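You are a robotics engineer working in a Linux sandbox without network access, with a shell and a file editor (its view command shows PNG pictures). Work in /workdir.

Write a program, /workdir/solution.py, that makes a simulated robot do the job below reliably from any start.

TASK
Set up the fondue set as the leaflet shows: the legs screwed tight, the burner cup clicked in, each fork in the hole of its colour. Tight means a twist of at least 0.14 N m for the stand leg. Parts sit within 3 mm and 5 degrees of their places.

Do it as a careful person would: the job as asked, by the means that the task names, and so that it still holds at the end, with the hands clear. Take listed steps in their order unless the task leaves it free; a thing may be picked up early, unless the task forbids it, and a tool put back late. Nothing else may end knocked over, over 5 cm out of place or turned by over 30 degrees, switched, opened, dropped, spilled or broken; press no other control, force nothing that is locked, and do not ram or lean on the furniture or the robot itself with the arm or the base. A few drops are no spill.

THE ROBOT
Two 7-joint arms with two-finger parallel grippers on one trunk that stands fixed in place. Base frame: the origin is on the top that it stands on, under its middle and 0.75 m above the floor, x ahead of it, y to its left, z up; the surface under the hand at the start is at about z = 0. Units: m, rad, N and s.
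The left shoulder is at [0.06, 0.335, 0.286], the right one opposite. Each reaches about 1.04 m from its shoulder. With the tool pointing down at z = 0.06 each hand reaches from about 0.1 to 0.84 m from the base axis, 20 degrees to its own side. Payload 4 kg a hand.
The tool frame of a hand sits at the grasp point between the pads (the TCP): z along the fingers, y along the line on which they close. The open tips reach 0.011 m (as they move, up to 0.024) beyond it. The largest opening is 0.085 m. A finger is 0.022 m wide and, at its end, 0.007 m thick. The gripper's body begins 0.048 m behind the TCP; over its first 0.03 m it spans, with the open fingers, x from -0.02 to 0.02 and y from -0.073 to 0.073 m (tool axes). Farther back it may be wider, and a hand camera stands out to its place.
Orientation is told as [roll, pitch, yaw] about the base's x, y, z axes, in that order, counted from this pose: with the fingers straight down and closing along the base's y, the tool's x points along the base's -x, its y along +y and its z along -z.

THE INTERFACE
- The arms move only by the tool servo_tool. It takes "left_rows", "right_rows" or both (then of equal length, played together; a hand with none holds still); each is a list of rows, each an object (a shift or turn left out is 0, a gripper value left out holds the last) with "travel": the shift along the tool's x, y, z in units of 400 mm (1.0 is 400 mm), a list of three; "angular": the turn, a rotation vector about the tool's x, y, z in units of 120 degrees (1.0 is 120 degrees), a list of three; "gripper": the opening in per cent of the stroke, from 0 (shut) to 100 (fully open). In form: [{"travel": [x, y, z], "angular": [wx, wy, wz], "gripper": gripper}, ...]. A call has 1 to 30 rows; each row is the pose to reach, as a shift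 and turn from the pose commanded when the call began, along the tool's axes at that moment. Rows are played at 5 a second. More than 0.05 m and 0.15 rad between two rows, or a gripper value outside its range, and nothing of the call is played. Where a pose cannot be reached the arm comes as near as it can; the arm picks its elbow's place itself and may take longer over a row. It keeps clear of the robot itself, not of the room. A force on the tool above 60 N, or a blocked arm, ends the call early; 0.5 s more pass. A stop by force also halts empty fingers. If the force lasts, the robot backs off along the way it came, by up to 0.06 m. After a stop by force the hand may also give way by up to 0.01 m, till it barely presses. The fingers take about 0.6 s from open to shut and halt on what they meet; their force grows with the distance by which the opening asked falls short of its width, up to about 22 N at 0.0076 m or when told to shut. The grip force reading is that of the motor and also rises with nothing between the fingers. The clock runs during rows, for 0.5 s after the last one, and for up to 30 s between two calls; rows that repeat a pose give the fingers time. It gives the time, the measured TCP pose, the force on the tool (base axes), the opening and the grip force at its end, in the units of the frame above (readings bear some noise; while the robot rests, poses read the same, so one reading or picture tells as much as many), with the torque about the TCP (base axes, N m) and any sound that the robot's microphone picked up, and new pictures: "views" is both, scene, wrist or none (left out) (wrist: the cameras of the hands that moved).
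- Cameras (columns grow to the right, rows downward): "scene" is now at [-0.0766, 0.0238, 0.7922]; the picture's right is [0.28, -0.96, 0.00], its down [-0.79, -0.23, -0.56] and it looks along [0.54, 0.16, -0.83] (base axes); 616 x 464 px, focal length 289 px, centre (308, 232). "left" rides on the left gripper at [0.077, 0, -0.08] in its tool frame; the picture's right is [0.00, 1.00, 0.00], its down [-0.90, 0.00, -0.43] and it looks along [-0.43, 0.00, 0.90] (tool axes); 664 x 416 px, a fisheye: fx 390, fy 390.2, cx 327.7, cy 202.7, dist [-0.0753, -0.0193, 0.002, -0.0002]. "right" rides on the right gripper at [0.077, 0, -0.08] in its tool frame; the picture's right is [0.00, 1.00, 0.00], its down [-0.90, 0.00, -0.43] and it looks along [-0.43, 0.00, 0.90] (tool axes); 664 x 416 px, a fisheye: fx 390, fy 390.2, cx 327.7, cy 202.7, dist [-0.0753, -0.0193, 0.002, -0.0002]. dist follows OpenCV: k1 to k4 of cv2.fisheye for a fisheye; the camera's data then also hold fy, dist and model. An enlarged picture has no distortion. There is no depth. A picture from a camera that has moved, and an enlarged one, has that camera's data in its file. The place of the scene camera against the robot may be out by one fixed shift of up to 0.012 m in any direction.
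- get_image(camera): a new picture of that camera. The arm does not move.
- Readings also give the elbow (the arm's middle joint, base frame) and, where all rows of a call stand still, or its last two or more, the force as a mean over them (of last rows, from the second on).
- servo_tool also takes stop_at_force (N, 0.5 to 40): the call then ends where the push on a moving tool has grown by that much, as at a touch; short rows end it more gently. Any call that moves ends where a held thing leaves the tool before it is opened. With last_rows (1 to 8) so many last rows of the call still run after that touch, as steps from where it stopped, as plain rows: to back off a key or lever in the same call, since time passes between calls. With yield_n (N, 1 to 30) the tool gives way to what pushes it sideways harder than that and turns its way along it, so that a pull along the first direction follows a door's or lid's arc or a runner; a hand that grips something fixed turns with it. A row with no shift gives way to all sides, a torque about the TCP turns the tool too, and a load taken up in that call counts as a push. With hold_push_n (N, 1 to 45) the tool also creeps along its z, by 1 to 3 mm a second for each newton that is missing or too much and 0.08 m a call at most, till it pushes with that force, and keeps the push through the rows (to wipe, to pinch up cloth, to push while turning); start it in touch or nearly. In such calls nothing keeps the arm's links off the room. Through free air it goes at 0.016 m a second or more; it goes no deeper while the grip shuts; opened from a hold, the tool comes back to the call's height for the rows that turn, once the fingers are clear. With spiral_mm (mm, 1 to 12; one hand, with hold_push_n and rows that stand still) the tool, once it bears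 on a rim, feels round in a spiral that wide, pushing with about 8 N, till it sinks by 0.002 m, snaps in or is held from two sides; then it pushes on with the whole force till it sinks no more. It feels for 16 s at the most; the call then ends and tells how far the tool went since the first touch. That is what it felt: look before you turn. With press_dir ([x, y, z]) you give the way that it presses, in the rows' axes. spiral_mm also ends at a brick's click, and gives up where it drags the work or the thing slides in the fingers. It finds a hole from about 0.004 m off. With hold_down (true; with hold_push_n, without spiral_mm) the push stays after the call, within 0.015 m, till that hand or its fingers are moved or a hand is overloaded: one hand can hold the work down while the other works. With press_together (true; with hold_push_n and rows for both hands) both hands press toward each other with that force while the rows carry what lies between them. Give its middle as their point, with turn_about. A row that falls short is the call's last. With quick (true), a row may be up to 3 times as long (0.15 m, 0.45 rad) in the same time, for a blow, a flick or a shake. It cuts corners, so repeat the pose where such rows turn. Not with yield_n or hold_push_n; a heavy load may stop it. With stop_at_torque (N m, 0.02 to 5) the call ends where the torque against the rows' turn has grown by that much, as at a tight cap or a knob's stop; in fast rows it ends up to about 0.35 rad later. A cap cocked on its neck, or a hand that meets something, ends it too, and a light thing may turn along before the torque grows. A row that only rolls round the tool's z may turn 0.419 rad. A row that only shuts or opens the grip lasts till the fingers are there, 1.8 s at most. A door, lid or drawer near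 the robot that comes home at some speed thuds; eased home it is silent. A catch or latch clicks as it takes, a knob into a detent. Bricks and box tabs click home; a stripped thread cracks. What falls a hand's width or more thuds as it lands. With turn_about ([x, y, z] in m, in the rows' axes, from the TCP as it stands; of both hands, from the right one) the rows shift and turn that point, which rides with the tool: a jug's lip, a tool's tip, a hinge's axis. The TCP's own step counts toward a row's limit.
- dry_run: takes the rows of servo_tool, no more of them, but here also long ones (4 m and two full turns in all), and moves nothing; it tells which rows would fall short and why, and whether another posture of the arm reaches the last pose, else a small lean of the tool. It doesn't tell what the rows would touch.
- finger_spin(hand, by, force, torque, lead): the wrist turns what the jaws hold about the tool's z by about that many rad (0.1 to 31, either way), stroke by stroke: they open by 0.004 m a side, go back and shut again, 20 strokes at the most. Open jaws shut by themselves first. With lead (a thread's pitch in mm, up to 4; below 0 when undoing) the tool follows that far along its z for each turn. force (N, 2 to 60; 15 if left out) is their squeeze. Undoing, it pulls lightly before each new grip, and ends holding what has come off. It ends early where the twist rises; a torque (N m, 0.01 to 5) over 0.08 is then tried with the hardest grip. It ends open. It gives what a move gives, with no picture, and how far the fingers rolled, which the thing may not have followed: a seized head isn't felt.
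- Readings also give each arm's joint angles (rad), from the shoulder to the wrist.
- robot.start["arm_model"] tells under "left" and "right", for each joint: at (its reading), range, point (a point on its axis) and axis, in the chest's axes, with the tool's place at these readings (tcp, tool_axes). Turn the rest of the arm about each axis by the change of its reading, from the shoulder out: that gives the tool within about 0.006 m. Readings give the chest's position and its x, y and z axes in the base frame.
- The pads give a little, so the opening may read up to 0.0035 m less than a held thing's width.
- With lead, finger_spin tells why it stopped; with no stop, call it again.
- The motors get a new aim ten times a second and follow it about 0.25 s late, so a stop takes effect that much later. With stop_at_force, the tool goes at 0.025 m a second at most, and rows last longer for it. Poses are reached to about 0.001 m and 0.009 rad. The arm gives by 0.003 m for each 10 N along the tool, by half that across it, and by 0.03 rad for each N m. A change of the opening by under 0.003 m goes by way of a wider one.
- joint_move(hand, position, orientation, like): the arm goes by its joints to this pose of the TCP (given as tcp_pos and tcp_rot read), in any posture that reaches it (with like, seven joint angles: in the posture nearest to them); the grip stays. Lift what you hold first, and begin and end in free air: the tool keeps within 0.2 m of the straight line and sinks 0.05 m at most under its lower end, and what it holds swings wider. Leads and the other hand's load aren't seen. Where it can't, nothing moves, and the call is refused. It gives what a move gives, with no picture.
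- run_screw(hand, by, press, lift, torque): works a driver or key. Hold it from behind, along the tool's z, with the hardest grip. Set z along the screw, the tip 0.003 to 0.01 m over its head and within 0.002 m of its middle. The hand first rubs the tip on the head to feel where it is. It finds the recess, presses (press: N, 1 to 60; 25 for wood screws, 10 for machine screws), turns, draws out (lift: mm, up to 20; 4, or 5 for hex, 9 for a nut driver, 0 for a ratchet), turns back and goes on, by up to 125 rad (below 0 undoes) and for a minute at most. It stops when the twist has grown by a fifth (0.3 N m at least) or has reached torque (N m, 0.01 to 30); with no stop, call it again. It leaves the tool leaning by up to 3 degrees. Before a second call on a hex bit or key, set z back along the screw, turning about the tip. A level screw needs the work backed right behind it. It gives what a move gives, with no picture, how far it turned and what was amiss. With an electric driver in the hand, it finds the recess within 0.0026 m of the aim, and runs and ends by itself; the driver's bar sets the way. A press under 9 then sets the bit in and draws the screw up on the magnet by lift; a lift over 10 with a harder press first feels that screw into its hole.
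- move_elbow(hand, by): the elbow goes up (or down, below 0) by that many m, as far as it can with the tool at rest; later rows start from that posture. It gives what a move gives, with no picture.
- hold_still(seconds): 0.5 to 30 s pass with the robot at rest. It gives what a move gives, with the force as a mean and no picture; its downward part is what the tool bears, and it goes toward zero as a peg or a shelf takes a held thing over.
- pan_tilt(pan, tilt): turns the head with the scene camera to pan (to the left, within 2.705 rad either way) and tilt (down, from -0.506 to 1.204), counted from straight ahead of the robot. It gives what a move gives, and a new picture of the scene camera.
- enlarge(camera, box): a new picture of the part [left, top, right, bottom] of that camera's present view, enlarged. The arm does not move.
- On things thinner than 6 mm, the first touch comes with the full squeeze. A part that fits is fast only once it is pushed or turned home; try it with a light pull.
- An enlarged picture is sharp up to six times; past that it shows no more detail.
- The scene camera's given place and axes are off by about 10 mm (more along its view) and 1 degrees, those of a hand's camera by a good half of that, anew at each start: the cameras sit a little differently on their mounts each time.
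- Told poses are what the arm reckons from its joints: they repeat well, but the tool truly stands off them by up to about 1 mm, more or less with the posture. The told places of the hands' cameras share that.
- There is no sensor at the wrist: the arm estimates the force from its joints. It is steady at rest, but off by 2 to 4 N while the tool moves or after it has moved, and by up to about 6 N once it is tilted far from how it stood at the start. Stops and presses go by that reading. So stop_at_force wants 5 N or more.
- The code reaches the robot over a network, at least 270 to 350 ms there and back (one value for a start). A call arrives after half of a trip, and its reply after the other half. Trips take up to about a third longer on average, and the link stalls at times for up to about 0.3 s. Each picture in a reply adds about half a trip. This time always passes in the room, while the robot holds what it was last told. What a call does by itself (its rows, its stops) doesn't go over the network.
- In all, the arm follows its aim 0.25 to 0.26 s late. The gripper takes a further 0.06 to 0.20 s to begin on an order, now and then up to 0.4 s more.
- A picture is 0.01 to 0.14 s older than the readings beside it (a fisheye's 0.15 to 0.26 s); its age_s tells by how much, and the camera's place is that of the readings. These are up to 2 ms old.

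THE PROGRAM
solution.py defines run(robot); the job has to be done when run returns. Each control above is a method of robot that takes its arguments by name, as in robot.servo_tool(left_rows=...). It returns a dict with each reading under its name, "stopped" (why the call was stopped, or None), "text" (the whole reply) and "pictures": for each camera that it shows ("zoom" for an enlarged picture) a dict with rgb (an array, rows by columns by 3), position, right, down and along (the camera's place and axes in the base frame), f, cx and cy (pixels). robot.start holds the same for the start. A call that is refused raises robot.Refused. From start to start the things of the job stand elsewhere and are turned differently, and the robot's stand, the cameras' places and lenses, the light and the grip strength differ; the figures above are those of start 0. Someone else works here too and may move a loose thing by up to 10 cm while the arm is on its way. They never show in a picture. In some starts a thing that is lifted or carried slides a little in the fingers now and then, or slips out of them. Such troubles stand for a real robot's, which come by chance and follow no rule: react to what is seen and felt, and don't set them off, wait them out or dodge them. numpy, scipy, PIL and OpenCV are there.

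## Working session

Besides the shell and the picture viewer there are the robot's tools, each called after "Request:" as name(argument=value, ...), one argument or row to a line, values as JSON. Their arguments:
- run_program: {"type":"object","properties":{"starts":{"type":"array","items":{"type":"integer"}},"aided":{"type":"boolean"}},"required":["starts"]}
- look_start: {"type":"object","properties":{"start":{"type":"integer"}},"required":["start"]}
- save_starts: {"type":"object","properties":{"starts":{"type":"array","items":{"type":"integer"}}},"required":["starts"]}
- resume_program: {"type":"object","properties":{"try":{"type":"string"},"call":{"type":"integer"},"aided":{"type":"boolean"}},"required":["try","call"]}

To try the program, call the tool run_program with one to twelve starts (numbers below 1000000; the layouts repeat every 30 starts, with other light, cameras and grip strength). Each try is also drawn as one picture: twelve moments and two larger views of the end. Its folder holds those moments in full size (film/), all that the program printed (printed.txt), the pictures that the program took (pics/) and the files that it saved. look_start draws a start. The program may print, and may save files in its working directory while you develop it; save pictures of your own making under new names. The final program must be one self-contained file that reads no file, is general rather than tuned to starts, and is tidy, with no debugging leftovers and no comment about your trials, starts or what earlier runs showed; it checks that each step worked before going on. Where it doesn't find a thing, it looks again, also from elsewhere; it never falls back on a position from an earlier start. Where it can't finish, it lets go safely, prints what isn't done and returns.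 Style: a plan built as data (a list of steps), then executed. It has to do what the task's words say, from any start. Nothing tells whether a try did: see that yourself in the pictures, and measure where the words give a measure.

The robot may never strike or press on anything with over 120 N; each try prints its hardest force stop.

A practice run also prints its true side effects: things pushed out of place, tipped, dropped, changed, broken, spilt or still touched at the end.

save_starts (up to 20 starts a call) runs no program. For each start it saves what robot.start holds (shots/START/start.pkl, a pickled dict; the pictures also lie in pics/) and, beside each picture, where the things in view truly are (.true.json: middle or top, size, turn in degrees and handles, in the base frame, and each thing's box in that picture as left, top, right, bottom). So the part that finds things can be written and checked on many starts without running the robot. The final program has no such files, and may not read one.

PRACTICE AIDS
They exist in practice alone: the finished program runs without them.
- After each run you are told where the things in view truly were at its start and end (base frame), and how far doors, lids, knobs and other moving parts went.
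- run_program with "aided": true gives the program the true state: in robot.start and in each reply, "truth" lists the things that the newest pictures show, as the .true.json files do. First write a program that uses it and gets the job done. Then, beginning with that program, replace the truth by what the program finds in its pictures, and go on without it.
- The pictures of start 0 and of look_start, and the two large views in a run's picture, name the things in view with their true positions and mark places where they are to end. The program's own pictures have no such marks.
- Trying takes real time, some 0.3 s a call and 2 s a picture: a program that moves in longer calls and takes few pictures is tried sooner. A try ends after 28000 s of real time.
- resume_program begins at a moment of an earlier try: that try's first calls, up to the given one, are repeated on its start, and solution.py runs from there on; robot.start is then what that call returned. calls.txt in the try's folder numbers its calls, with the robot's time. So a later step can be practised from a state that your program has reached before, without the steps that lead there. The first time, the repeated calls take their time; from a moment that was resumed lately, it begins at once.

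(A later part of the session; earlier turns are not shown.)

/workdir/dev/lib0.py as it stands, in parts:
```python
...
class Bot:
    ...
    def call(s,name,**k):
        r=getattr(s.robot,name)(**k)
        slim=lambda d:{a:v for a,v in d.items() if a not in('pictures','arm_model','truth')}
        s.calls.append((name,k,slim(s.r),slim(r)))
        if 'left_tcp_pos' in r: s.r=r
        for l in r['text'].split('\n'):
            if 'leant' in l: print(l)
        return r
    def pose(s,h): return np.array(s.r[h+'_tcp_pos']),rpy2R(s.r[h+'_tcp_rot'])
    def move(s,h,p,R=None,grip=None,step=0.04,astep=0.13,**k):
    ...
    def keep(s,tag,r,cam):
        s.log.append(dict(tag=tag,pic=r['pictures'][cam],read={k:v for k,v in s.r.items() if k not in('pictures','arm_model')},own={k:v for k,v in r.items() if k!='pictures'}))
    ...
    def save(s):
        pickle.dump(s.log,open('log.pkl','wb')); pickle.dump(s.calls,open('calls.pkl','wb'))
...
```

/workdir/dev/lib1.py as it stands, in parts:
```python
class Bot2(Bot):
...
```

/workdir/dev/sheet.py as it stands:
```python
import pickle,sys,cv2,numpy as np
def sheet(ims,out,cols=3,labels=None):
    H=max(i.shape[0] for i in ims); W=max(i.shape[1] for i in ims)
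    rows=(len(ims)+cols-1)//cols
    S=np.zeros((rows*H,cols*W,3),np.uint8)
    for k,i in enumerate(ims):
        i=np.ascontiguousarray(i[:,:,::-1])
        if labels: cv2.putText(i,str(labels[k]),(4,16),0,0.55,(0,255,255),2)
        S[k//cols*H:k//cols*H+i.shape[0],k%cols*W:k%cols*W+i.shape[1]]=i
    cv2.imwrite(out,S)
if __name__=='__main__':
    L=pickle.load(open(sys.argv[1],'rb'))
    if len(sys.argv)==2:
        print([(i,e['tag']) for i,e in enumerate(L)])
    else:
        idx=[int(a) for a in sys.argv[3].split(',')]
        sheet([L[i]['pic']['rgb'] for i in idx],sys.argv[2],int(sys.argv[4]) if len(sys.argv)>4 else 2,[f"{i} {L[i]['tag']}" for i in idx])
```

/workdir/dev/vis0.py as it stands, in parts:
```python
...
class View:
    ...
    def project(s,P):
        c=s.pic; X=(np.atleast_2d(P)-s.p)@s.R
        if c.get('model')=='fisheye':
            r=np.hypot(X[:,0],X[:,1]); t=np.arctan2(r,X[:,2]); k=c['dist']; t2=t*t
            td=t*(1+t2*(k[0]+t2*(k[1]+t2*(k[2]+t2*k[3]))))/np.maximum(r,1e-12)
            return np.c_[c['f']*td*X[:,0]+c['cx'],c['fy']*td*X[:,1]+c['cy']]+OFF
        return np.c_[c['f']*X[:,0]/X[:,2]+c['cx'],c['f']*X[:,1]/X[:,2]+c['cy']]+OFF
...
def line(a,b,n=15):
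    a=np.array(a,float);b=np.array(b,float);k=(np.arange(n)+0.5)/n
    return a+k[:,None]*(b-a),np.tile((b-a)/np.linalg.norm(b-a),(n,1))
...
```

View /workdir/start0/pics/000_scene.png

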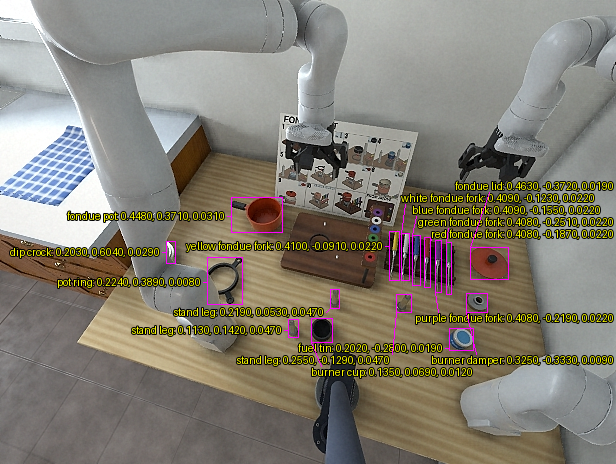

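```bash
cd /workdir && cat > dev/lay.py <<'E'
import json,glob,pickle,numpy as np,cv2
def things(s):
    out={}
    for c in ('scene','left','right'):
        for t in json.load(open(f'/workdir/shots/{s}/pics/000_{c}.true.json'))['things']:
            out[(t['name'],tuple(t['centre']))]=t
    return list(out.values())
if __name__=='__main__':
    import collections
    for s in range(30):
        T=things(s); print(s,len(T),' '.join('%s(%.2f,%.2f)'%(t['name'].split()[-1] if 'fork' not in t['name'] else 'F%d'%t['yaw'],*t['centre'][:2]) for t in T if 'fork' not in t['name'] or 'blue' in t['name']))
E
python3 dev/lay.py
```

```text
0 16 F-91(0.41,-0.15) tin(0.20,-0.28) damper(0.33,-0.33) ring(0.22,0.39) pot(0.45,0.37) crock(0.20,0.60) lid(0.46,-0.37) leg(0.11,0.14) leg(0.22,0.05) leg(0.26,-0.13) cup(0.14,0.07)
1 16 F-89(0.38,-0.16) tin(0.24,-0.04) damper(0.29,-0.34) ring(0.32,0.36) pot(0.57,0.47) crock(0.18,0.54) lid(0.43,-0.39) leg(0.20,0.29) leg(0.22,-0.21) leg(0.11,0.06) cup(0.23,0.05)
2 16 F-89(0.41,-0.35) tin(0.17,-0.21) damper(0.19,-0.54) ring(0.19,0.18) pot(0.43,0.19) crock(0.25,0.39) lid(0.42,-0.58) leg(0.18,-0.11) leg(0.25,-0.34) leg(0.16,-0.05) cup(0.21,-0.41)
3 16 F-89(0.45,-0.47) tin(0.19,-0.36) damper(0.43,-0.71) ring(0.29,0.06) pot(0.46,0.08) crock(0.21,0.24) lid(0.12,-0.53) leg(0.14,0.00) leg(0.17,-0.13) leg(0.20,-0.23) cup(0.28,-0.43)
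4 16 F-89(0.44,-0.40) tin(0.18,-0.57) damper(0.26,-0.35) ring(0.14,0.16) pot(0.56,0.30) crock(0.34,0.37) lid(0.43,-0.61) leg(0.26,-0.05) leg(0.13,-0.11) leg(0.34,0.09) cup(0.24,-0.46)
5 16 F-101(0.42,-0.34) tin(0.20,-0.32) damper(0.28,-0.27) ring(0.31,0.23) pot(0.47,0.25) crock(0.30,0.40) lid(0.44,-0.56) leg(0.07,-0.06) leg(0.14,0.04) leg(0.13,-0.10) cup(0.05,-0.23)
6 16 F-88(0.40,-0.37) tin(0.22,-0.30) damper(0.17,-0.46) ring(0.18,0.13) pot(0.42,0.17) crock(0.25,0.33) lid(0.44,-0.61) leg(0.20,-0.12) leg(0.25,-0.10) leg(0.23,-0.04) cup(0.19,-0.21)
7 16 F-90(0.43,-0.36) tin(0.22,-0.33) damper(0.24,-0.24) ring(0.11,0.14) pot(0.41,0.18) crock(0.22,0.43) lid(0.28,-0.55) leg(0.28,0.08) leg(0.25,-0.07) leg(0.16,0.01) cup(0.16,-0.15)
8 16 F-78(0.36,-0.20) tin(0.57,-0.33) damper(0.15,-0.05) ring(0.30,0.37) pot(0.48,0.42) crock(0.14,0.48) lid(0.33,-0.42) leg(0.15,0.29) leg(0.17,0.12) leg(0.24,0.04) cup(0.17,-0.26)
9 16 F-85(0.40,-0.26) tin(0.19,-0.34) damper(0.30,-0.44) ring(0.30,0.26) pot(0.46,0.30) crock(0.25,0.43) lid(0.45,-0.47) leg(0.17,-0.01) leg(0.25,0.03) leg(0.18,0.10) cup(0.09,-0.15)
10 16 F-90(0.40,-0.46) tin(0.15,-0.55) damper(0.62,-0.60) ring(0.15,0.09) pot(0.44,0.11) crock(0.28,0.30) lid(0.29,-0.70) leg(0.23,-0.23) leg(0.16,-0.32) leg(0.23,-0.30) cup(0.17,-0.39)
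11 16 F-115(0.45,-0.35) tin(0.25,-0.37) damper(0.13,-0.50) ring(0.29,0.22) pot(0.45,0.20) crock(0.48,0.41) lid(0.39,-0.57) leg(0.07,0.19) leg(0.24,-0.22) leg(0.24,0.03) cup(0.21,-0.07)
12 16 F-90(0.40,-0.35) tin(0.07,-0.22) damper(0.55,-0.53) ring(0.22,0.16) pot(0.47,0.17) crock(0.39,0.40) lid(0.26,-0.56) leg(0.21,0.30) leg(0.27,-0.33) leg(0.23,-0.12) cup(0.23,-0.21)
13 16 F-97(0.34,-0.25) tin(0.12,-0.05) damper(0.51,-0.33) ring(0.27,0.26) pot(0.47,0.27) crock(0.19,0.45) lid(0.21,-0.48) leg(0.18,-0.19) leg(0.25,0.06) leg(0.14,0.13) cup(0.17,-0.31)
14 16 F-91(0.46,-0.39) tin(0.16,-0.13) damper(0.17,-0.34) ring(0.17,0.12) pot(0.40,0.20) crock(0.36,0.36) lid(0.54,-0.59) leg(0.24,-0.15) leg(0.25,-0.06) leg(0.14,-0.25) cup(0.29,-0.51)
15 16 F-90(0.43,-0.26) tin(0.12,-0.10) damper(0.18,-0.27) ring(0.30,0.25) pot(0.46,0.27) crock(0.24,0.48) lid(0.38,-0.49) leg(0.23,-0.06) leg(0.20,0.11) leg(0.12,0.19) cup(0.26,-0.20)
16 16 F-90(0.38,-0.21) tin(0.18,-0.20) damper(0.16,-0.03) ring(0.26,0.35) pot(0.41,0.32) crock(0.17,0.52) lid(0.19,-0.40) leg(0.16,0.21) leg(0.14,0.07) leg(0.04,0.22) cup(0.32,-0.41)
17 16 F-77(0.39,-0.40) tin(0.24,-0.51) damper(0.42,-0.61) ring(0.28,0.15) pot(0.52,0.26) crock(0.23,0.33) lid(0.09,-0.45) leg(0.10,0.00) leg(0.25,0.01) leg(0.22,-0.18) cup(0.13,-0.23)
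18 16 F-91(0.40,-0.20) tin(0.38,-0.44) damper(0.52,-0.38) ring(0.27,0.35) pot(0.48,0.47) crock(0.28,0.55) lid(0.19,-0.43) leg(0.25,-0.06) leg(0.20,0.06) leg(0.19,-0.02) cup(0.23,-0.18)
19 16 F-87(0.40,-0.24) tin(0.19,-0.08) damper(0.46,-0.41) ring(0.02,0.17) pot(0.42,0.34) crock(0.20,0.50) lid(0.17,-0.47) leg(0.22,0.30) leg(0.27,0.26) leg(0.21,0.36) cup(0.17,0.02)
20 16 F-97(0.34,-0.36) tin(0.18,-0.36) damper(0.03,-0.20) ring(0.28,0.25) pot(0.49,0.36) crock(0.22,0.43) lid(0.14,-0.49) leg(0.13,-0.10) leg(0.14,0.19) leg(0.14,0.30) cup(0.10,0.04)
21 16 F-90(0.43,-0.36) tin(0.28,-0.35) damper(0.49,-0.53) ring(0.31,0.17) pot(0.53,0.26) crock(0.31,0.38) lid(0.16,-0.48) leg(0.23,-0.28) leg(0.08,0.02) leg(0.06,0.15) cup(0.18,-0.06)
22 16 F-91(0.42,-0.15) tin(0.23,-0.07) damper(0.18,-0.26) ring(0.30,0.36) pot(0.47,0.37) crock(0.30,0.55) lid(0.50,-0.37) leg(0.22,0.20) leg(0.07,0.09) leg(0.25,0.13) cup(0.14,-0.15)
23 16 F-85(0.41,-0.26) tin(0.18,-0.24) damper(0.28,-0.26) ring(0.30,0.28) pot(0.46,0.31) crock(0.13,0.46) lid(0.22,-0.43) leg(0.18,0.18) leg(0.24,0.10) leg(0.17,-0.06) cup(0.08,-0.12)
24 16 F-126(0.42,-0.21) tin(0.17,0.02) damper(0.19,-0.12) ring(0.36,0.37) pot(0.54,0.50) crock(0.24,0.55) lid(0.33,-0.43) leg(0.20,0.10) leg(0.07,0.21) leg(0.17,0.31) cup(0.09,-0.22)
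25 16 F-88(0.42,-0.31) tin(0.17,-0.07) damper(0.26,-0.37) ring(0.32,0.24) pot(0.47,0.20) crock(0.46,0.41) lid(0.46,-0.54) leg(0.25,-0.09) leg(0.13,-0.23) leg(0.15,0.10) cup(0.26,-0.28)
26 16 F-91(0.38,-0.24) tin(0.09,-0.11) damper(0.19,-0.24) ring(0.20,0.31) pot(0.38,0.34) crock(0.13,0.54) lid(0.34,-0.45) leg(0.12,0.15) leg(0.18,-0.07) leg(0.25,-0.16) cup(0.10,-0.23)
27 16 F-89(0.40,-0.25) tin(0.27,-0.26) damper(0.10,-0.14) ring(0.32,0.24) pot(0.51,0.37) crock(0.30,0.46) lid(0.44,-0.47) leg(0.20,0.17) leg(0.16,0.24) leg(0.12,-0.03) cup(0.16,-0.27)
28 16 F-93(0.40,-0.26) tin(0.15,-0.29) damper(0.23,-0.20) ring(0.24,0.27) pot(0.46,0.32) crock(0.29,0.49) lid(0.48,-0.49) leg(0.25,-0.05) leg(0.19,0.12) leg(0.08,-0.14) cup(0.16,-0.03)
29 16 F-95(0.38,-0.14) tin(0.14,-0.13) damper(0.22,-0.12) ring(0.14,0.52) pot(0.41,0.43) crock(0.35,0.64) lid(0.20,-0.31) leg(0.13,0.25) leg(0.08,0.16) leg(0.20,0.01) cup(0.32,-0.38)
```

```bash
cd /workdir && python3 - <<'E'
import pickle
L=pickle.load(open('runs/006_start3/log.pkl','rb'))
for e in L[:3]:
    print(e['tag'],[t['name'] for t in e['own'].get('truth',[])])
print([t for t in L[0]['own']['truth'] if 'fork' not in t['name']])
s=pickle.load(open('shots/3/start.pkl','rb')); print(s.keys()); print(s['text'][:3000])
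E
ls runs/010_start3; tail -5 runs/010_start3/calls.txt | cut -c1-200; cat runs/010_start3/printed.txt | cut -c1-260 | tail -12
```

```text
right_board_full ['red fondue fork', 'yellow fondue fork', 'green fondue fork', 'blue fondue fork', 'white fondue fork', 'purple fondue fork', 'fuel tin', 'burner damper', 'pot ring', 'fondue pot', 'dip crock', 'fondue lid', 'stand leg', 'stand leg', 'stand leg', 'burner cup']
right_board ['red fondue fork', 'yellow fondue fork', 'green fondue fork', 'blue fondue fork', 'white fondue fork', 'purple fondue fork', 'fuel tin', 'burner damper', 'pot ring', 'fondue pot', 'dip crock', 'fondue lid', 'stand leg', 'stand leg', 'stand leg', 'burner cup']
right_board_full ['red fondue fork', 'yellow fondue fork', 'green fondue fork', 'blue fondue fork', 'white fondue fork', 'purple fondue fork', 'fuel tin', 'burner damper', 'pot ring', 'fondue pot', 'dip crock', 'fondue lid', 'stand leg', 'stand leg', 'stand leg', 'burner cup']
[{'name': 'fuel tin', 'centre': [0.19, -0.364, 0.019], 'size': [0.045, 0.045, 0.038], 'yaw': -53.0, 'tilt': 0, 'foot_top_z': [0.0, 0.038]}, {'name': 'burner damper', 'centre': [0.43, -0.709, 0.009], 'size': [0.052, 0.052, 0.018], 'yaw': -1.0, 'tilt': 0, 'foot_top_z': [0.0, 0.018]}, {'name': 'pot ring', 'centre': [0.287, 0.062, 0.008], 'size': [0.151, 0.134, 0.016], 'yaw': -85.0, 'tilt': 0, 'foot_top_z': [0.0, 0.016]}, {'name': 'fondue pot', 'centre': [0.456, 0.081, 0.031], 'size': [0.18, 0.116, 0.061], 'yaw': 82.0, 'tilt': 0, 'foot_top_z': [0.0, 0.061]}, {'name': 'dip crock', 'centre': [0.208, 0.238, 0.029], 'size': [0.118, 0.118, 0.058], 'yaw': 23.0, 'tilt': 0, 'foot_top_z': [0.0, 0.058]}, {'name': 'fondue lid', 'centre': [0.12, -0.528, 0.019], 'size': [0.108, 0.108, 0.037], 'yaw': 34.0, 'tilt': 0, 'foot_top_z': [0.0,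 0.037]}, {'name': 'stand leg', 'centre': [0.137, 0.001, 0.047], 'size': [0.026, 0.026, 0.093], 'yaw': 54.0, 'tilt': 0, 'foot_top_z': [0.0, 0.093]}, {'name': 'stand leg', 'centre': [0.172, -0.127, 0.047], 'size': [0.026, 0.026, 0.093], 'yaw': 77.0, 'tilt': 0, 'foot_top_z': [0.0, 0.093]}, {'name': 'stand leg', 'centre': [0.204, -0.231, 0.047], 'size': [0.026, 0.026, 0.093], 'yaw': -90.0, 'tilt': 0, 'foot_top_z': [0.0, 0.093]}, {'name': 'burner cup', 'centre': [0.283, -0.427, 0.012], 'size': [0.056, 0.056, 0.024], 'yaw': 39.0, 'tilt': 0, 'foot_top_z': [0.0, 0.024]}]
dict_keys(['stopped', 'text', 'clock', 'left_tcp_pos', 'left_tcp_rot', 'left_wrist_force', 'left_ft_torque', 'left_opening', 'left_grasp_force', 'left_joint angles', 'left_elbow', 'right_tcp_pos', 'right_tcp_rot', 'right_wrist_force', 'right_ft_torque', 'right_opening', 'right_grasp_force', 'right_joint angles', 'right_elbow', 'chest position', 'chest axes', 'head pan, tilt', 'pictures', 'arm_model'])
clock: 0.0
left_tcp_pos: [0.5427, -0.0267, 0.2783]
left_tcp_rot: [0.0, 0.0, -0.002]
left_wrist_force: [0.0, 0.0, 0.0]
left_ft_torque: [0.0, 0.0, 0.0]
left_opening: 0.0853
left_grasp_force: 0.1
left_joint angles: [0.552, 0.759, -0.213, 0.838, 0.145, 1.555, 2.433]
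left_elbow: [0.3089, 0.1829, 0.5919]
right_tcp_pos: [0.3551, -0.5167, 0.3556]
right_tcp_rot: [0.0, 0.002, -0.002]
right_wrist_force: [0.0, 0.0, 0.0]
right_ft_torque: [0.0, 0.0, 0.0]
right_opening: 0.0853
right_grasp_force: 0.1
right_joint angles: [-0.176, 0.086, 0.433, 1.62, -0.035, 1.447, -2.531]
right_elbow: [0.097, -0.3432, 0.705]
chest position: [0.0001, 0.0001, 0.2859]
chest axes: [[1.0, 0.0, 0.0], [0.0, 1.0, 0.0], [0.0, 0.0, 1.0]]
head pan, tilt: [-0.393, 1.101]
calls.pkl
calls.txt
film
film.png
log.pkl
pics
printed.txt
solution.py
76 352.3 s servo_tool
77 354.1 s servo_tool
78 354.4 s get_image
79 355.8 s servo_tool
80 374.2 s joint_move
hover 278.4 [0.3579, -0.2255, 0.1002] [-0.009, 0.0, -1.002] F [0.0, -0.6, -0.7] T [-0.07, 0.11, 0.01] op 0.016 33.6 q7 2.892 el [0.2749, 0.0569, 0.523] 
down 281.3 [0.3573, -0.2255, 0.0848] [-0.007, 0.001, -1.002] F [-3.1, 2.5, 1.2] T [-0.14, -0.05, 0.2] op 0.016 32.9 q7 2.885 el [0.277, 0.053, 0.5161] stopped in row 10 (left hand): the force on the tool changed by as much as was asked; the 
   truth [('stand leg', [0.357, -0.096, 0.065], 63.0, 0, [0.018, 0.111]), ('stand leg', [0.47, -0.16, 0.065], -169.0, 0, [0.018, 0.111]), ('stand leg', [0.358, -0.226, 0.069], -78.0, 0, [0.022, 0.115]), ('fondue base', [0.395, -0.203, 0.064], -90.0, 0, [0.0, 0
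spiral 290.0 [0.355, -0.2243, 0.0845] [0.002, -0.019, -1.005] F [-5.6, 3.9, 0.9] T [-0.11, -0.21, -0.01] op 0.016 32.5 q7 2.866 el [0.275, 0.057, 0.5228] the left tool went since the first touch: [-0.0021, 0.0014, -0.0001]|stopped in row 5 (left hand): it sank
 fwd 293.6 [0.3552, -0.2242, 0.0844] [0.009, -0.012, -1.633] F [-4.8, 3.2, 1.1] T [0.11, 0.31, -0.02] op 0.016 32.7 q7 3.06 el [0.3991, 0.0869, 0.344] left hand out of reach, approached as far as the arm can: row 3 (row 3: joint 7 at its end
 fwd 303.7 [0.3566, -0.224, 0.0835] [0.002, -0.019, -1.639] F [-5.4, 2.3, -0.6] T [0.17, 0.23, 0.02] op 0.0155 32.7 q7 3.072 el [0.3999, 0.09, 0.348] 
 fwd 313.6 [0.3565, -0.2253, 0.0832] [0.007, -0.026, -1.637] F [-2.7, -3.8, 0.8] T [-0.16, 0.22, 0.1] op 0.016 33.0 q7 3.063 el [0.401, 0.091, 0.3479] 
 fwd 323.3 [0.3567, -0.2254, 0.0823] [0.007, -0.021, -1.634] F [-2.2, -2.7, 1.0] T [-0.12, 0.29, 0.04] op 0.016 32.8 q7 3.061 el [0.4, 0.09, 0.3469] 
 fwd 333.0 [0.3565, -0.2252, 0.0812] [0.007, -0.021, -1.634] F [0.3, 0.0, -0.2] T [-0.04, 0.42, 0.05] op 0.016 32.7 q7 3.061 el [0.4, 0.0898, 0.3481] 
 fwd 342.5 [0.3566, -0.2252, 0.0805] [0.009, -0.019, -1.632] F [-1.2, 0.0, -1.2] T [0.0, 0.18, 0.03] op 0.016 33.0 q7 3.061 el [0.4001, 0.0902, 0.3491] 
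 fwd 352.3 [0.3568, -0.224, 0.0801] [0.005, -0.017, -1.632] F [-3.6, 3.1, -0.3] T [0.04, 0.24, 0.21] op 0.016 32.8 q7 3.063 el [0.4, 0.09, 0.3479] 
   truth [('stand leg', [0.357, -0.095, 0.065], 63.0, 0, [0.018, 0.111]), ('stand leg', [0.47, -0.16, 0.065], -169.0, 0, [0.018, 0.111]), ('stand leg', [0.358, -0.225, 0.065], -73.0, 0, [0.018, 0.111]), ('fondue base', [0.395, -0.202, 0.064], -90.0, 0, [0.0, 0
```

```bash
cd /workdir && cat > dev/e6.py <<'E'
def run(robot):
    b=Bot2(robot)
    import time
    t=time.time()
    for pan,tilt in ((0,1.0),(-0.9,1.1),(0.9,1.1)):
        r=b.call('pan_tilt',pan=pan,tilt=tilt); b.keep('s',r,'scene')
    print(time.time()-t,t%1000, r['clock'])
    h='left'
    p,R=b.pose(h)
    for i in range(10):
        b.move(h,p+[0,0,0.05],R,step=0.005); b.move(h,p,R,step=0.005)
    print(time.time()-t,b.r['clock'])
    b.save()
E
cat dev/lib0.py dev/kin0.py dev/lib1.py dev/e6.py > solution.py
```

```text
(no output)
```

Request:
run_program(
  starts=[31,32,34,35],
)

```text
start 31: the program ran to its end; ended at 67 s after 23 calls; force stops 0; side effects: none; picture: runs/011_start31/film.png
truly, at the start (base frame, m): red fondue fork middle [0.381, -0.188, 0.022], turned -89.0 degrees; yellow fondue fork middle [0.379, -0.092, 0.022], turned -89.0 degrees; green fondue fork middle [0.381, -0.252, 0.022], turned -89.0 degrees; blue fondue fork middle [0.38, -0.156, 0.022], turned -89.0 degrees; white fondue fork middle [0.38, -0.124, 0.022], turned -89.0 degrees; purple fondue fork middle [0.381, -0.22, 0.022], turned -89.0 degrees; fuel tin middle [0.237, -0.04, 0.019], turned 94.0 degrees; burner damper middle [0.286, -0.345, 0.009], turned 148.0 degrees; pot ring middle [0.319, 0.36, 0.008], turned -80.0 degrees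; fondue pot middle [0.566, 0.473, 0.031], turned 100.0 degrees; dip crock middle [0.178, 0.536, 0.029], turned -73.0 degrees; fondue lid middle [0.427, -0.39, 0.019], turned 99.0 degrees; stand leg middle [0.201, 0.288, 0.047], turned 63.0 degrees; stand leg middle [0.216, -0.206, 0.047], turned 9.0 degrees; stand leg middle [0.107, 0.056, 0.047], turned 38.0 degrees; burner cup middle [0.235, 0.049, 0.012], turned -11.0 degrees
truly, at the end (base frame, m): red fondue fork middle [0.381, -0.188, 0.022], turned -89.0 degrees; yellow fondue fork middle [0.379, -0.092, 0.022], turned -89.0 degrees; green fondue fork middle [0.381, -0.252, 0.022], turned -89.0 degrees; blue fondue fork middle [0.38, -0.156, 0.022], turned -89.0 degrees; white fondue fork middle [0.38, -0.124, 0.022], turned -89.0 degrees; purple fondue fork middle [0.381, -0.22, 0.022], turned -89.0 degrees; fuel tin middle [0.237, -0.04, 0.019], turned 94.0 degrees; burner damper middle [0.286, -0.345, 0.009], turned 148.0 degrees; pot ring middle [0.319, 0.36, 0.008], turned -80.0 degrees; fondue pot middle [0.566, 0.473, 0.031], turned 100.0 degrees; dip crock middle [0.178, 0.536, 0.029], turned -73.0 degrees; fondue lid middle [0.427, -0.39, 0.019], turned 99.0 degrees; stand leg middle [0.201, 0.288, 0.047], turned 63.0 degrees; stand leg middle [0.216, -0.206, 0.047], turned 9.0 degrees; stand leg middle [0.107, 0.056, 0.047], turned 38.0 degrees; burner cup middle [0.235, 0.049, 0.012], turned -11.0 degrees
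8.143857955932617 480.06614112854004 6.2
66.21302628517151 66.6

start 32: the program ran to its end; ended at 66 s after 23 calls; force stops 0; side effects: none; picture: runs/011_start32/film.png
truly, at the start (base frame, m): red fondue fork middle [0.41, -0.386, 0.022], turned -89.0 degrees; yellow fondue fork middle [0.408, -0.29, 0.022], turned -89.0 degrees; green fondue fork middle [0.412, -0.45, 0.022], turned -89.0 degrees; blue fondue fork middle [0.409, -0.354, 0.022], turned -89.0 degrees; white fondue fork middle [0.409, -0.322, 0.022], turned -89.0 degrees; purple fondue fork middle [0.411, -0.418, 0.022], turned -89.0 degrees; fuel tin middle [0.174, -0.214, 0.019], turned -132.0 degrees; burner damper middle [0.191, -0.537, 0.009], turned -96.0 degrees; pot ring middle [0.191, 0.178, 0.008], turned -171.0 degrees; fondue pot middle [0.427, 0.192, 0.031], turned 80.0 degrees; dip crock middle [0.251, 0.388, 0.029], turned -79.0 degrees; fondue lid middle [0.425, -0.579, 0.019], turned 22.0 degrees; stand leg middle [0.182, -0.109, 0.047], turned -84.0 degrees; stand leg middle [0.251, -0.341, 0.047], turned -34.0 degrees; stand leg middle [0.16, -0.051, 0.047], turned 67.0 degrees; burner cup middle [0.208, -0.415, 0.012], turned 34.0 degrees
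truly, at the end (base frame, m): red fondue fork middle [0.41, -0.386, 0.022], turned -89.0 degrees; yellow fondue fork middle [0.408, -0.29, 0.022], turned -89.0 degrees; green fondue fork middle [0.412, -0.45, 0.022], turned -89.0 degrees; blue fondue fork middle [0.409, -0.354, 0.022], turned -89.0 degrees; white fondue fork middle [0.409, -0.322, 0.022], turned -89.0 degrees; purple fondue fork middle [0.411, -0.418, 0.022], turned -89.0 degrees; fuel tin middle [0.174, -0.214, 0.019], turned -132.0 degrees; burner damper middle [0.191, -0.537, 0.009], turned -96.0 degrees; pot ring middle [0.191, 0.178, 0.008], turned -171.0 degrees; fondue pot middle [0.427, 0.192, 0.031], turned 80.0 degrees; dip crock middle [0.251, 0.388, 0.029], turned -79.0 degrees; fondue lid middle [0.425, -0.579, 0.019], turned 22.0 degrees; stand leg middle [0.182, -0.109, 0.047], turned -84.0 degrees; stand leg middle [0.251, -0.341, 0.047], turned -34.0 degrees; stand leg middle [0.16, -0.051, 0.047], turned 67.0 degrees; burner cup middle [0.208, -0.415, 0.012], turned 34.0 degrees
9.051718950271606 482.00800585746765 6.0
63.947415828704834 65.7

start 34: the program ran to its end; ended at 65 s after 23 calls; force stops 0; side effects: none; picture: runs/011_start34/film.png
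truly, at the start (base frame, m): red fondue fork middle [0.438, -0.429, 0.022], turned -89.0 degrees; yellow fondue fork middle [0.437, -0.333, 0.022], turned -89.0 degrees; green fondue fork middle [0.44, -0.493, 0.022], turned -89.0 degrees; blue fondue fork middle [0.438, -0.397, 0.022], turned -89.0 degrees; white fondue fork middle [0.437, -0.365, 0.022], turned -89.0 degrees; purple fondue fork middle [0.439, -0.461, 0.022], turned -89.0 degrees; fuel tin middle [0.181, -0.569, 0.019], turned 26.0 degrees; burner damper middle [0.255, -0.346, 0.009], turned 74.0 degrees; pot ring middle [0.142, 0.164, 0.008], turned 120.0 degrees; fondue pot middle [0.561, 0.298, 0.031], turned 122.0 degrees; dip crock middle [0.34, 0.37, 0.029], turned -44.0 degrees; fondue lid middle [0.432, -0.607, 0.019], turned -80.0 degrees; stand leg middle [0.255, -0.054, 0.047], turned 90.0 degrees; stand leg middle [0.128, -0.112, 0.047], turned -90.0 degrees; stand leg middle [0.343, 0.091, 0.047], turned -130.0 degrees; burner cup middle [0.236, -0.455, 0.012], turned -34.0 degrees
truly, at the end (base frame, m): red fondue fork middle [0.438, -0.429, 0.022], turned -89.0 degrees; yellow fondue fork middle [0.437, -0.333, 0.022], turned -89.0 degrees; green fondue fork middle [0.44, -0.493, 0.022], turned -89.0 degrees; blue fondue fork middle [0.438, -0.397, 0.022], turned -89.0 degrees; white fondue fork middle [0.437, -0.365, 0.022], turned -89.0 degrees; purple fondue fork middle [0.439, -0.461, 0.022], turned -89.0 degrees; fuel tin middle [0.181, -0.569, 0.019], turned 26.0 degrees; burner damper middle [0.255, -0.346, 0.009], turned 74.0 degrees; pot ring middle [0.142, 0.164, 0.008], turned 120.0 degrees; fondue pot middle [0.561, 0.298, 0.031], turned 122.0 degrees; dip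 crock middle [0.34, 0.37, 0.029], turned -44.0 degrees; fondue lid middle [0.432, -0.607, 0.019], turned -80.0 degrees; stand leg middle [0.255, -0.054, 0.047], turned 90.0 degrees; stand leg middle [0.128, -0.112, 0.047], turned -90.0 degrees; stand leg middle [0.343, 0.091, 0.047], turned -130.0 degrees; burner cup middle [0.236, -0.455, 0.012], turned -34.0 degrees
9.038949012756348 481.8125331401825 6.1
65.41752552986145 64.4

start 35: the program ran to its end; ended at 62 s after 23 calls; force stops 0; side effects: none; picture: runs/011_start35/film.png
truly, at the start (base frame, m): red fondue fork middle [0.411, -0.373, 0.022], turned -101.0 degrees; yellow fondue fork middle [0.429, -0.279, 0.022], turned -101.0 degrees; green fondue fork middle [0.398, -0.436, 0.022], turned -101.0 degrees; blue fondue fork middle [0.417, -0.341, 0.022], turned -101.0 degrees; white fondue fork middle [0.423, -0.31, 0.022], turned -101.0 degrees; purple fondue fork middle [0.405, -0.404, 0.022], turned -101.0 degrees; fuel tin middle [0.198, -0.321, 0.019], turned 105.0 degrees; burner damper middle [0.28, -0.271, 0.009], turned 81.0 degrees; pot ring middle [0.312, 0.229, 0.008], turned 0.0 degrees; fondue pot middle [0.47, 0.246, 0.031], turned 88.0 degrees; dip crock middle [0.303, 0.403, 0.029], turned -1.0 degrees; fondue lid middle [0.436, -0.559, 0.019], turned -100.0 degrees; stand leg middle [0.073, -0.058, 0.047], turned 29.0 degrees; stand leg middle [0.135, 0.038, 0.047], turned 142.0 degrees; stand leg middle [0.126, -0.099, 0.047], turned 151.0 degrees; burner cup middle [0.048, -0.228, 0.012], turned -32.0 degrees
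truly, at the end (base frame, m): red fondue fork middle [0.411, -0.373, 0.022], turned -101.0 degrees; yellow fondue fork middle [0.429, -0.279, 0.022], turned -101.0 degrees; green fondue fork middle [0.398, -0.436, 0.022], turned -101.0 degrees; blue fondue fork middle [0.417, -0.341, 0.022], turned -101.0 degrees; white fondue fork middle [0.423, -0.31, 0.022], turned -101.0 degrees; purple fondue fork middle [0.405, -0.404, 0.022], turned -101.0 degrees; fuel tin middle [0.198, -0.321, 0.019], turned 105.0 degrees; burner damper middle [0.28, -0.271, 0.009], turned 81.0 degrees; pot ring middle [0.312, 0.229, 0.008], turned 0.0 degrees; fondue pot middle [0.47, 0.246, 0.031], turned 88.0 degrees; dip crock middle [0.303, 0.403, 0.029], turned -1.0 degrees; fondue lid middle [0.436, -0.559, 0.019], turned -100.0 degrees; stand leg middle [0.073, -0.058, 0.047], turned 29.0 degrees; stand leg middle [0.135, 0.038, 0.047], turned 142.0 degrees; stand leg middle [0.126, -0.099, 0.047], turned 151.0 degrees; burner cup middle [0.048, -0.228, 0.012], turned -32.0 degrees
8.58342456817627 481.7190635204315 6.2
63.983564376831055 61.3
```

```bash
cd /workdir && mkdir -p v && python3 dev/sheet.py runs/006_start3/log.pkl && python3 dev/sheet.py runs/006_start3/log.pkl v/a.png 13,15,41,42 2 && python3 dev/sheet.py runs/007_start3/log.pkl v/b.png 4,6,7,0 2
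```

```text
[(0, 'right_board_full'), (1, 'right_board'), (2, 'right_board_full'), (3, 'right_board'), (4, 'right_board_full'), (5, 'right_board'), (6, 'right_board_full'), (7, 'right_board'), (8, 'right_board_full'), (9, 'right_board'), (10, 'right_board_full'), (11, 'right_board'), (12, 'forks_full'), (13, 'forks'), (14, 'forks_full'), (15, 'forks'), (16, 'lid_full'), (17, 'lid'), (18, 'lid_full'), (19, 'lid'), (20, 'lid_full'), (21, 'lid'), (22, 'left_board_full'), (23, 'left_board'), (24, 'left_board_full'), (25, 'left_board'), (26, 'left_board_full'), (27, 'left_board'), (28, 'left_board_full'), (29, 'left_board'), (30, 'leg_full'), (31, 'leg'), (32, 'leg_full'), (33, 'leg'), (34, 'leg_full'), (35, 'leg'), (36, 'tin_full'), (37, 'tin'), (38, 'trunk_full'), (39, 'scene'), (40, 'grip'), (41, 'grip'), (42, 'grip'), (43, 'room'), (44, 'room'), (45, 'room')]
```

View /workdir/v/a.png

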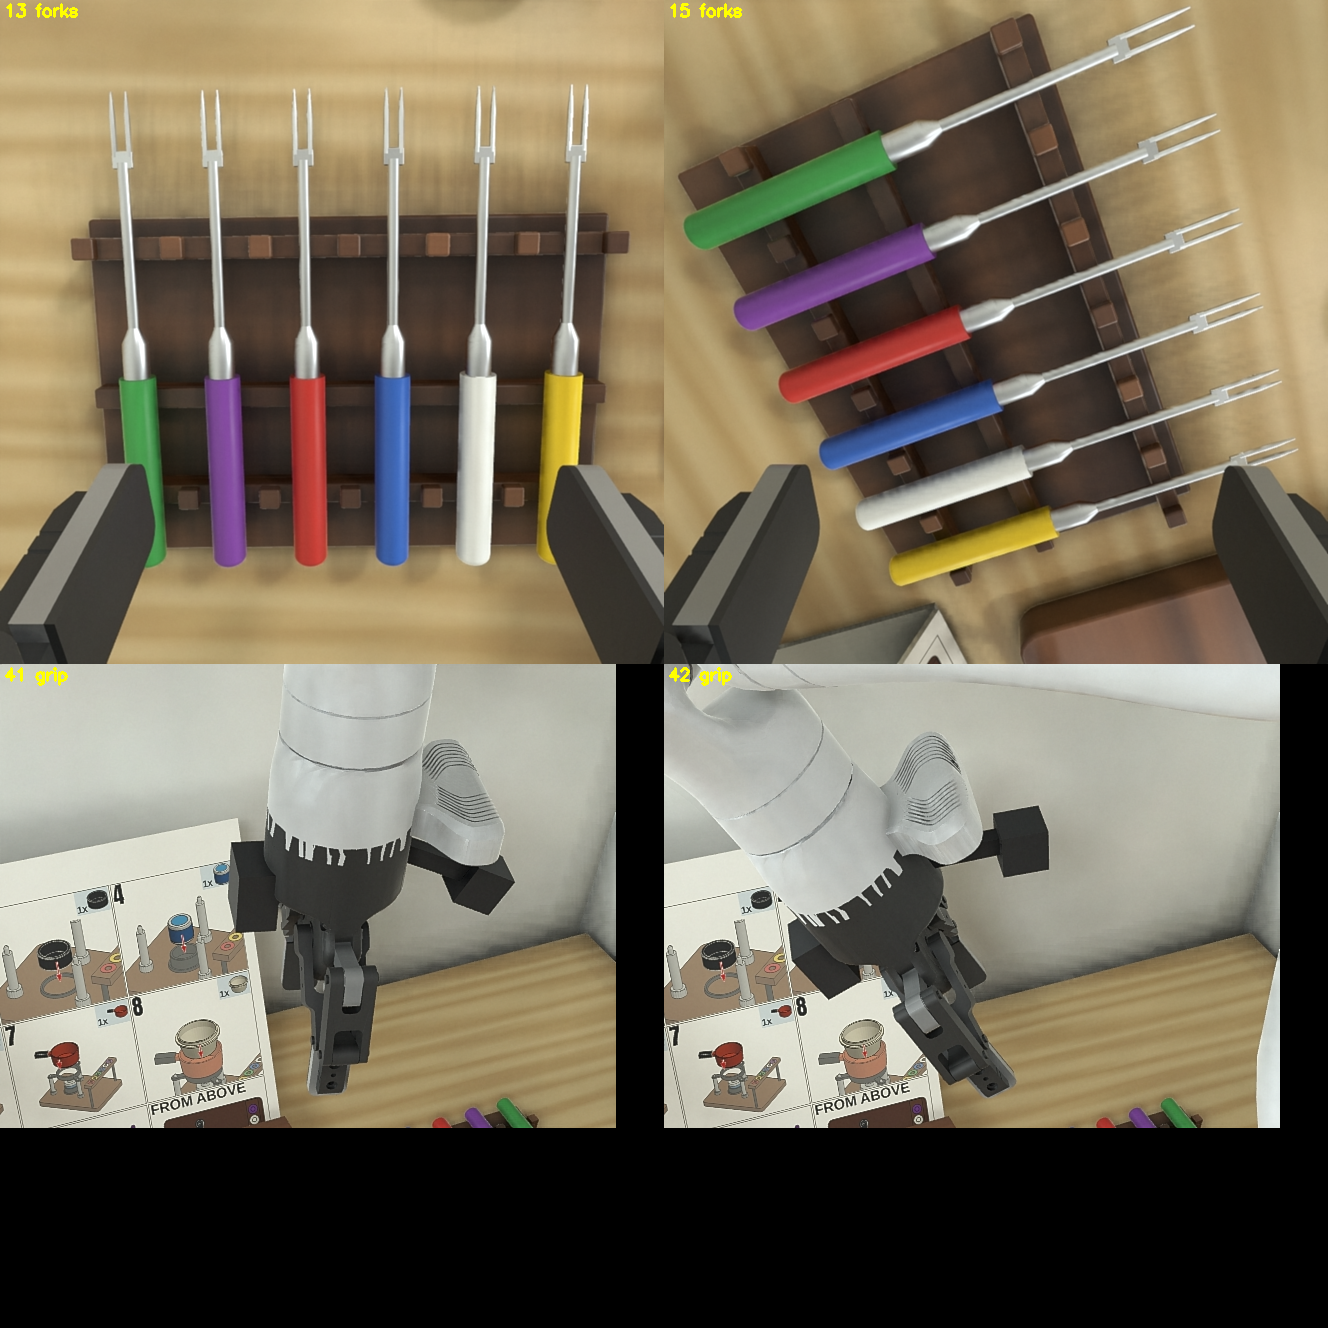

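View /workdir/v/b.png

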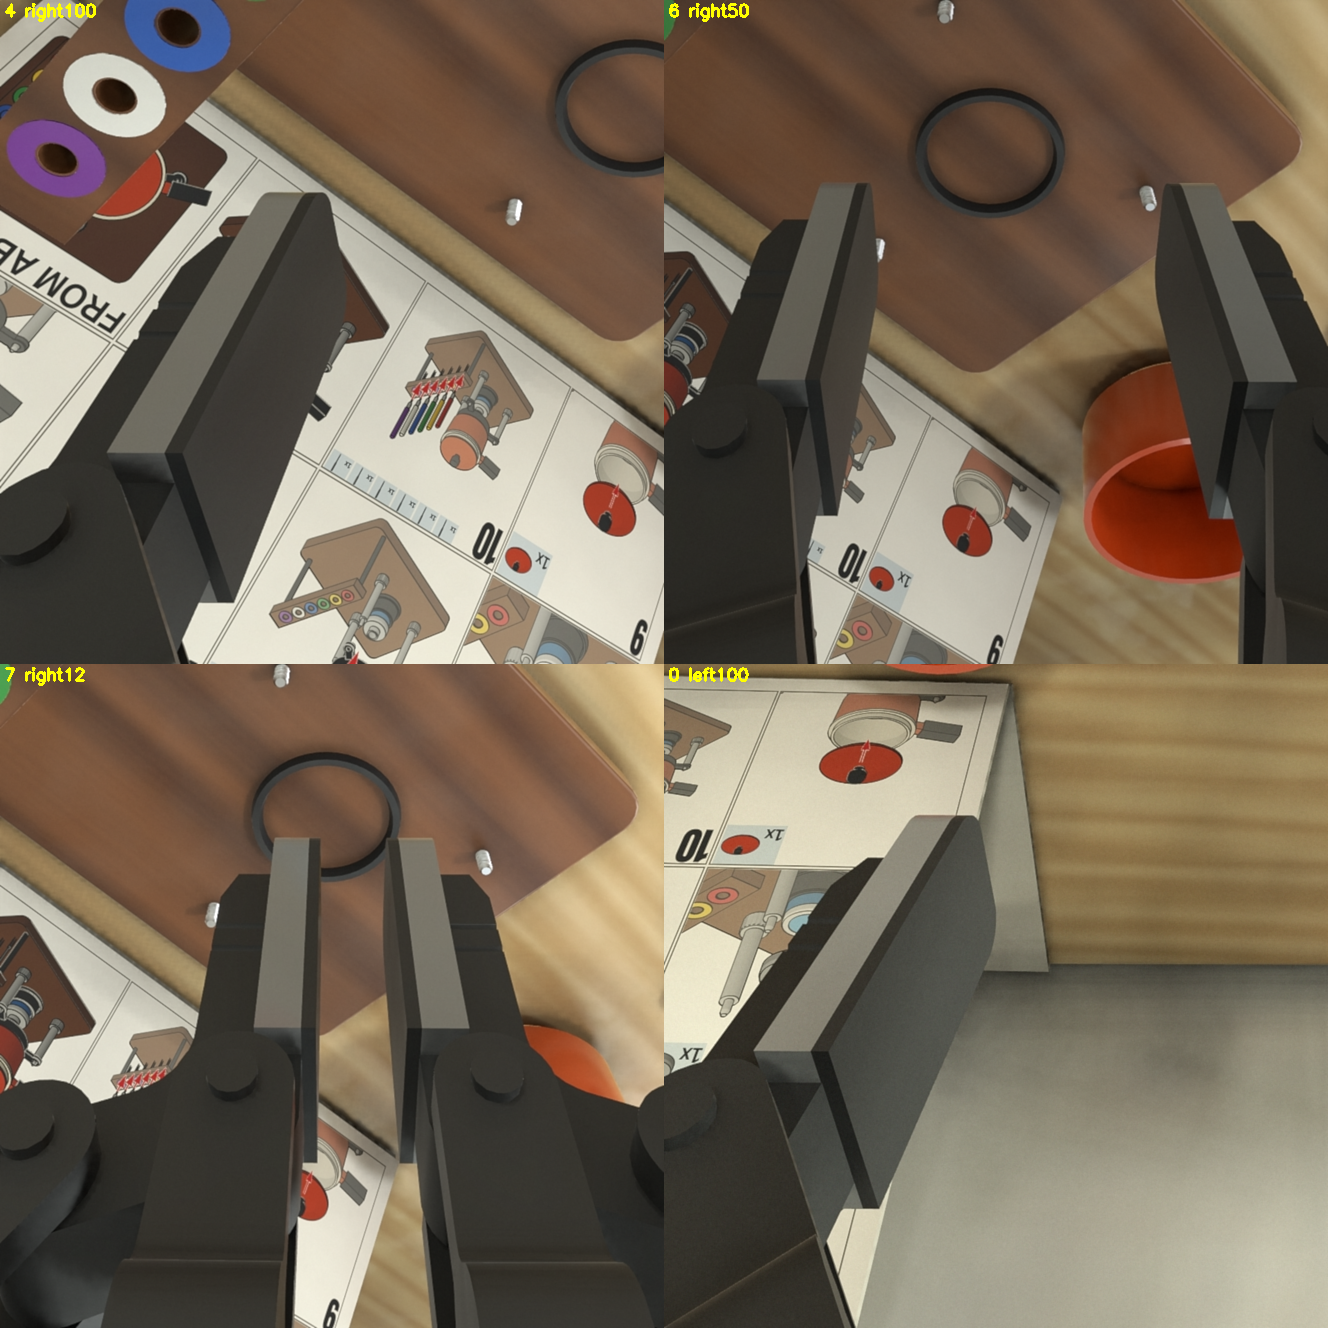

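```bash
cd /workdir
cat > dev/ortho.py <<'E'
import sys,pickle; sys.path.insert(0,'/workdir/dev')
from vis0 import *
from sheet import sheet
from lay import things
def ortho(pic,z=0,res=0.004,x=(-0.2,0.9),y=(-0.95,0.9)):
    X,Y=np.meshgrid(np.arange(x[1],x[0],-res),np.arange(y[1],y[0],-res),indexing='ij')
    v=View(pic); u=v.project(np.c_[X.ravel(),Y.ravel(),np.full(X.size,z)]).astype(np.float32).reshape(*X.shape,2)
    return cv2.remap(pic['rgb'],u[...,0],u[...,1],cv2.INTER_LINEAR)
if __name__=='__main__':
    ims=[]
    for s in (31,32,34,35):
        L=pickle.load(open(f'/workdir/runs/011_start{s}/log.pkl','rb'))
        o=ortho(L[0]['pic'],res=0.003)
        for y in np.arange(-0.9,0.9,0.1): cv2.line(o,(int((0.9-y)/.003),0),(int((0.9-y)/.003),8 if abs(y)>.01 else 20),(255,0,0))
        for x in np.arange(-0.2,0.9,0.1): cv2.line(o,(0,int((0.9-x)/.003)),(8 if abs(x)>.01 else 20,int((0.9-x)/.003)),(255,0,0))
        ims.append(o)
    sheet(ims,'/workdir/v/a.png',2)
E
python3 dev/ortho.py; python3 - <<'E'
import pickle
C=pickle.load(open('/workdir/runs/008_start3/calls.pkl','rb'))
for n,k,a,r in C:
    if n=='finger_spin': print(k,a['right_tcp_rot'],a['right_joint angles'],r['right_tcp_rot'],r['right_joint angles'],r['right_opening'],r['clock']-a['clock'])
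L=pickle.load(open('/workdir/runs/006_start3/log.pkl','rb'))
C=pickle.load(open('/workdir/runs/010_start3/calls.pkl','rb'))
for i in (0,1,13,31,37): p=L[i]['pic']; print({k:v for k,v in p.items() if k!='rgb'},p['rgb'].shape, L[i]['own']['text'][:200] if i==1 else '')
E
```

```text
Traceback (most recent call last):
  File "<stdin>", line 2, in <module>
FileNotFoundError: [Errno 2] No such file or directory: '/workdir/runs/008_start3/calls.pkl'
```

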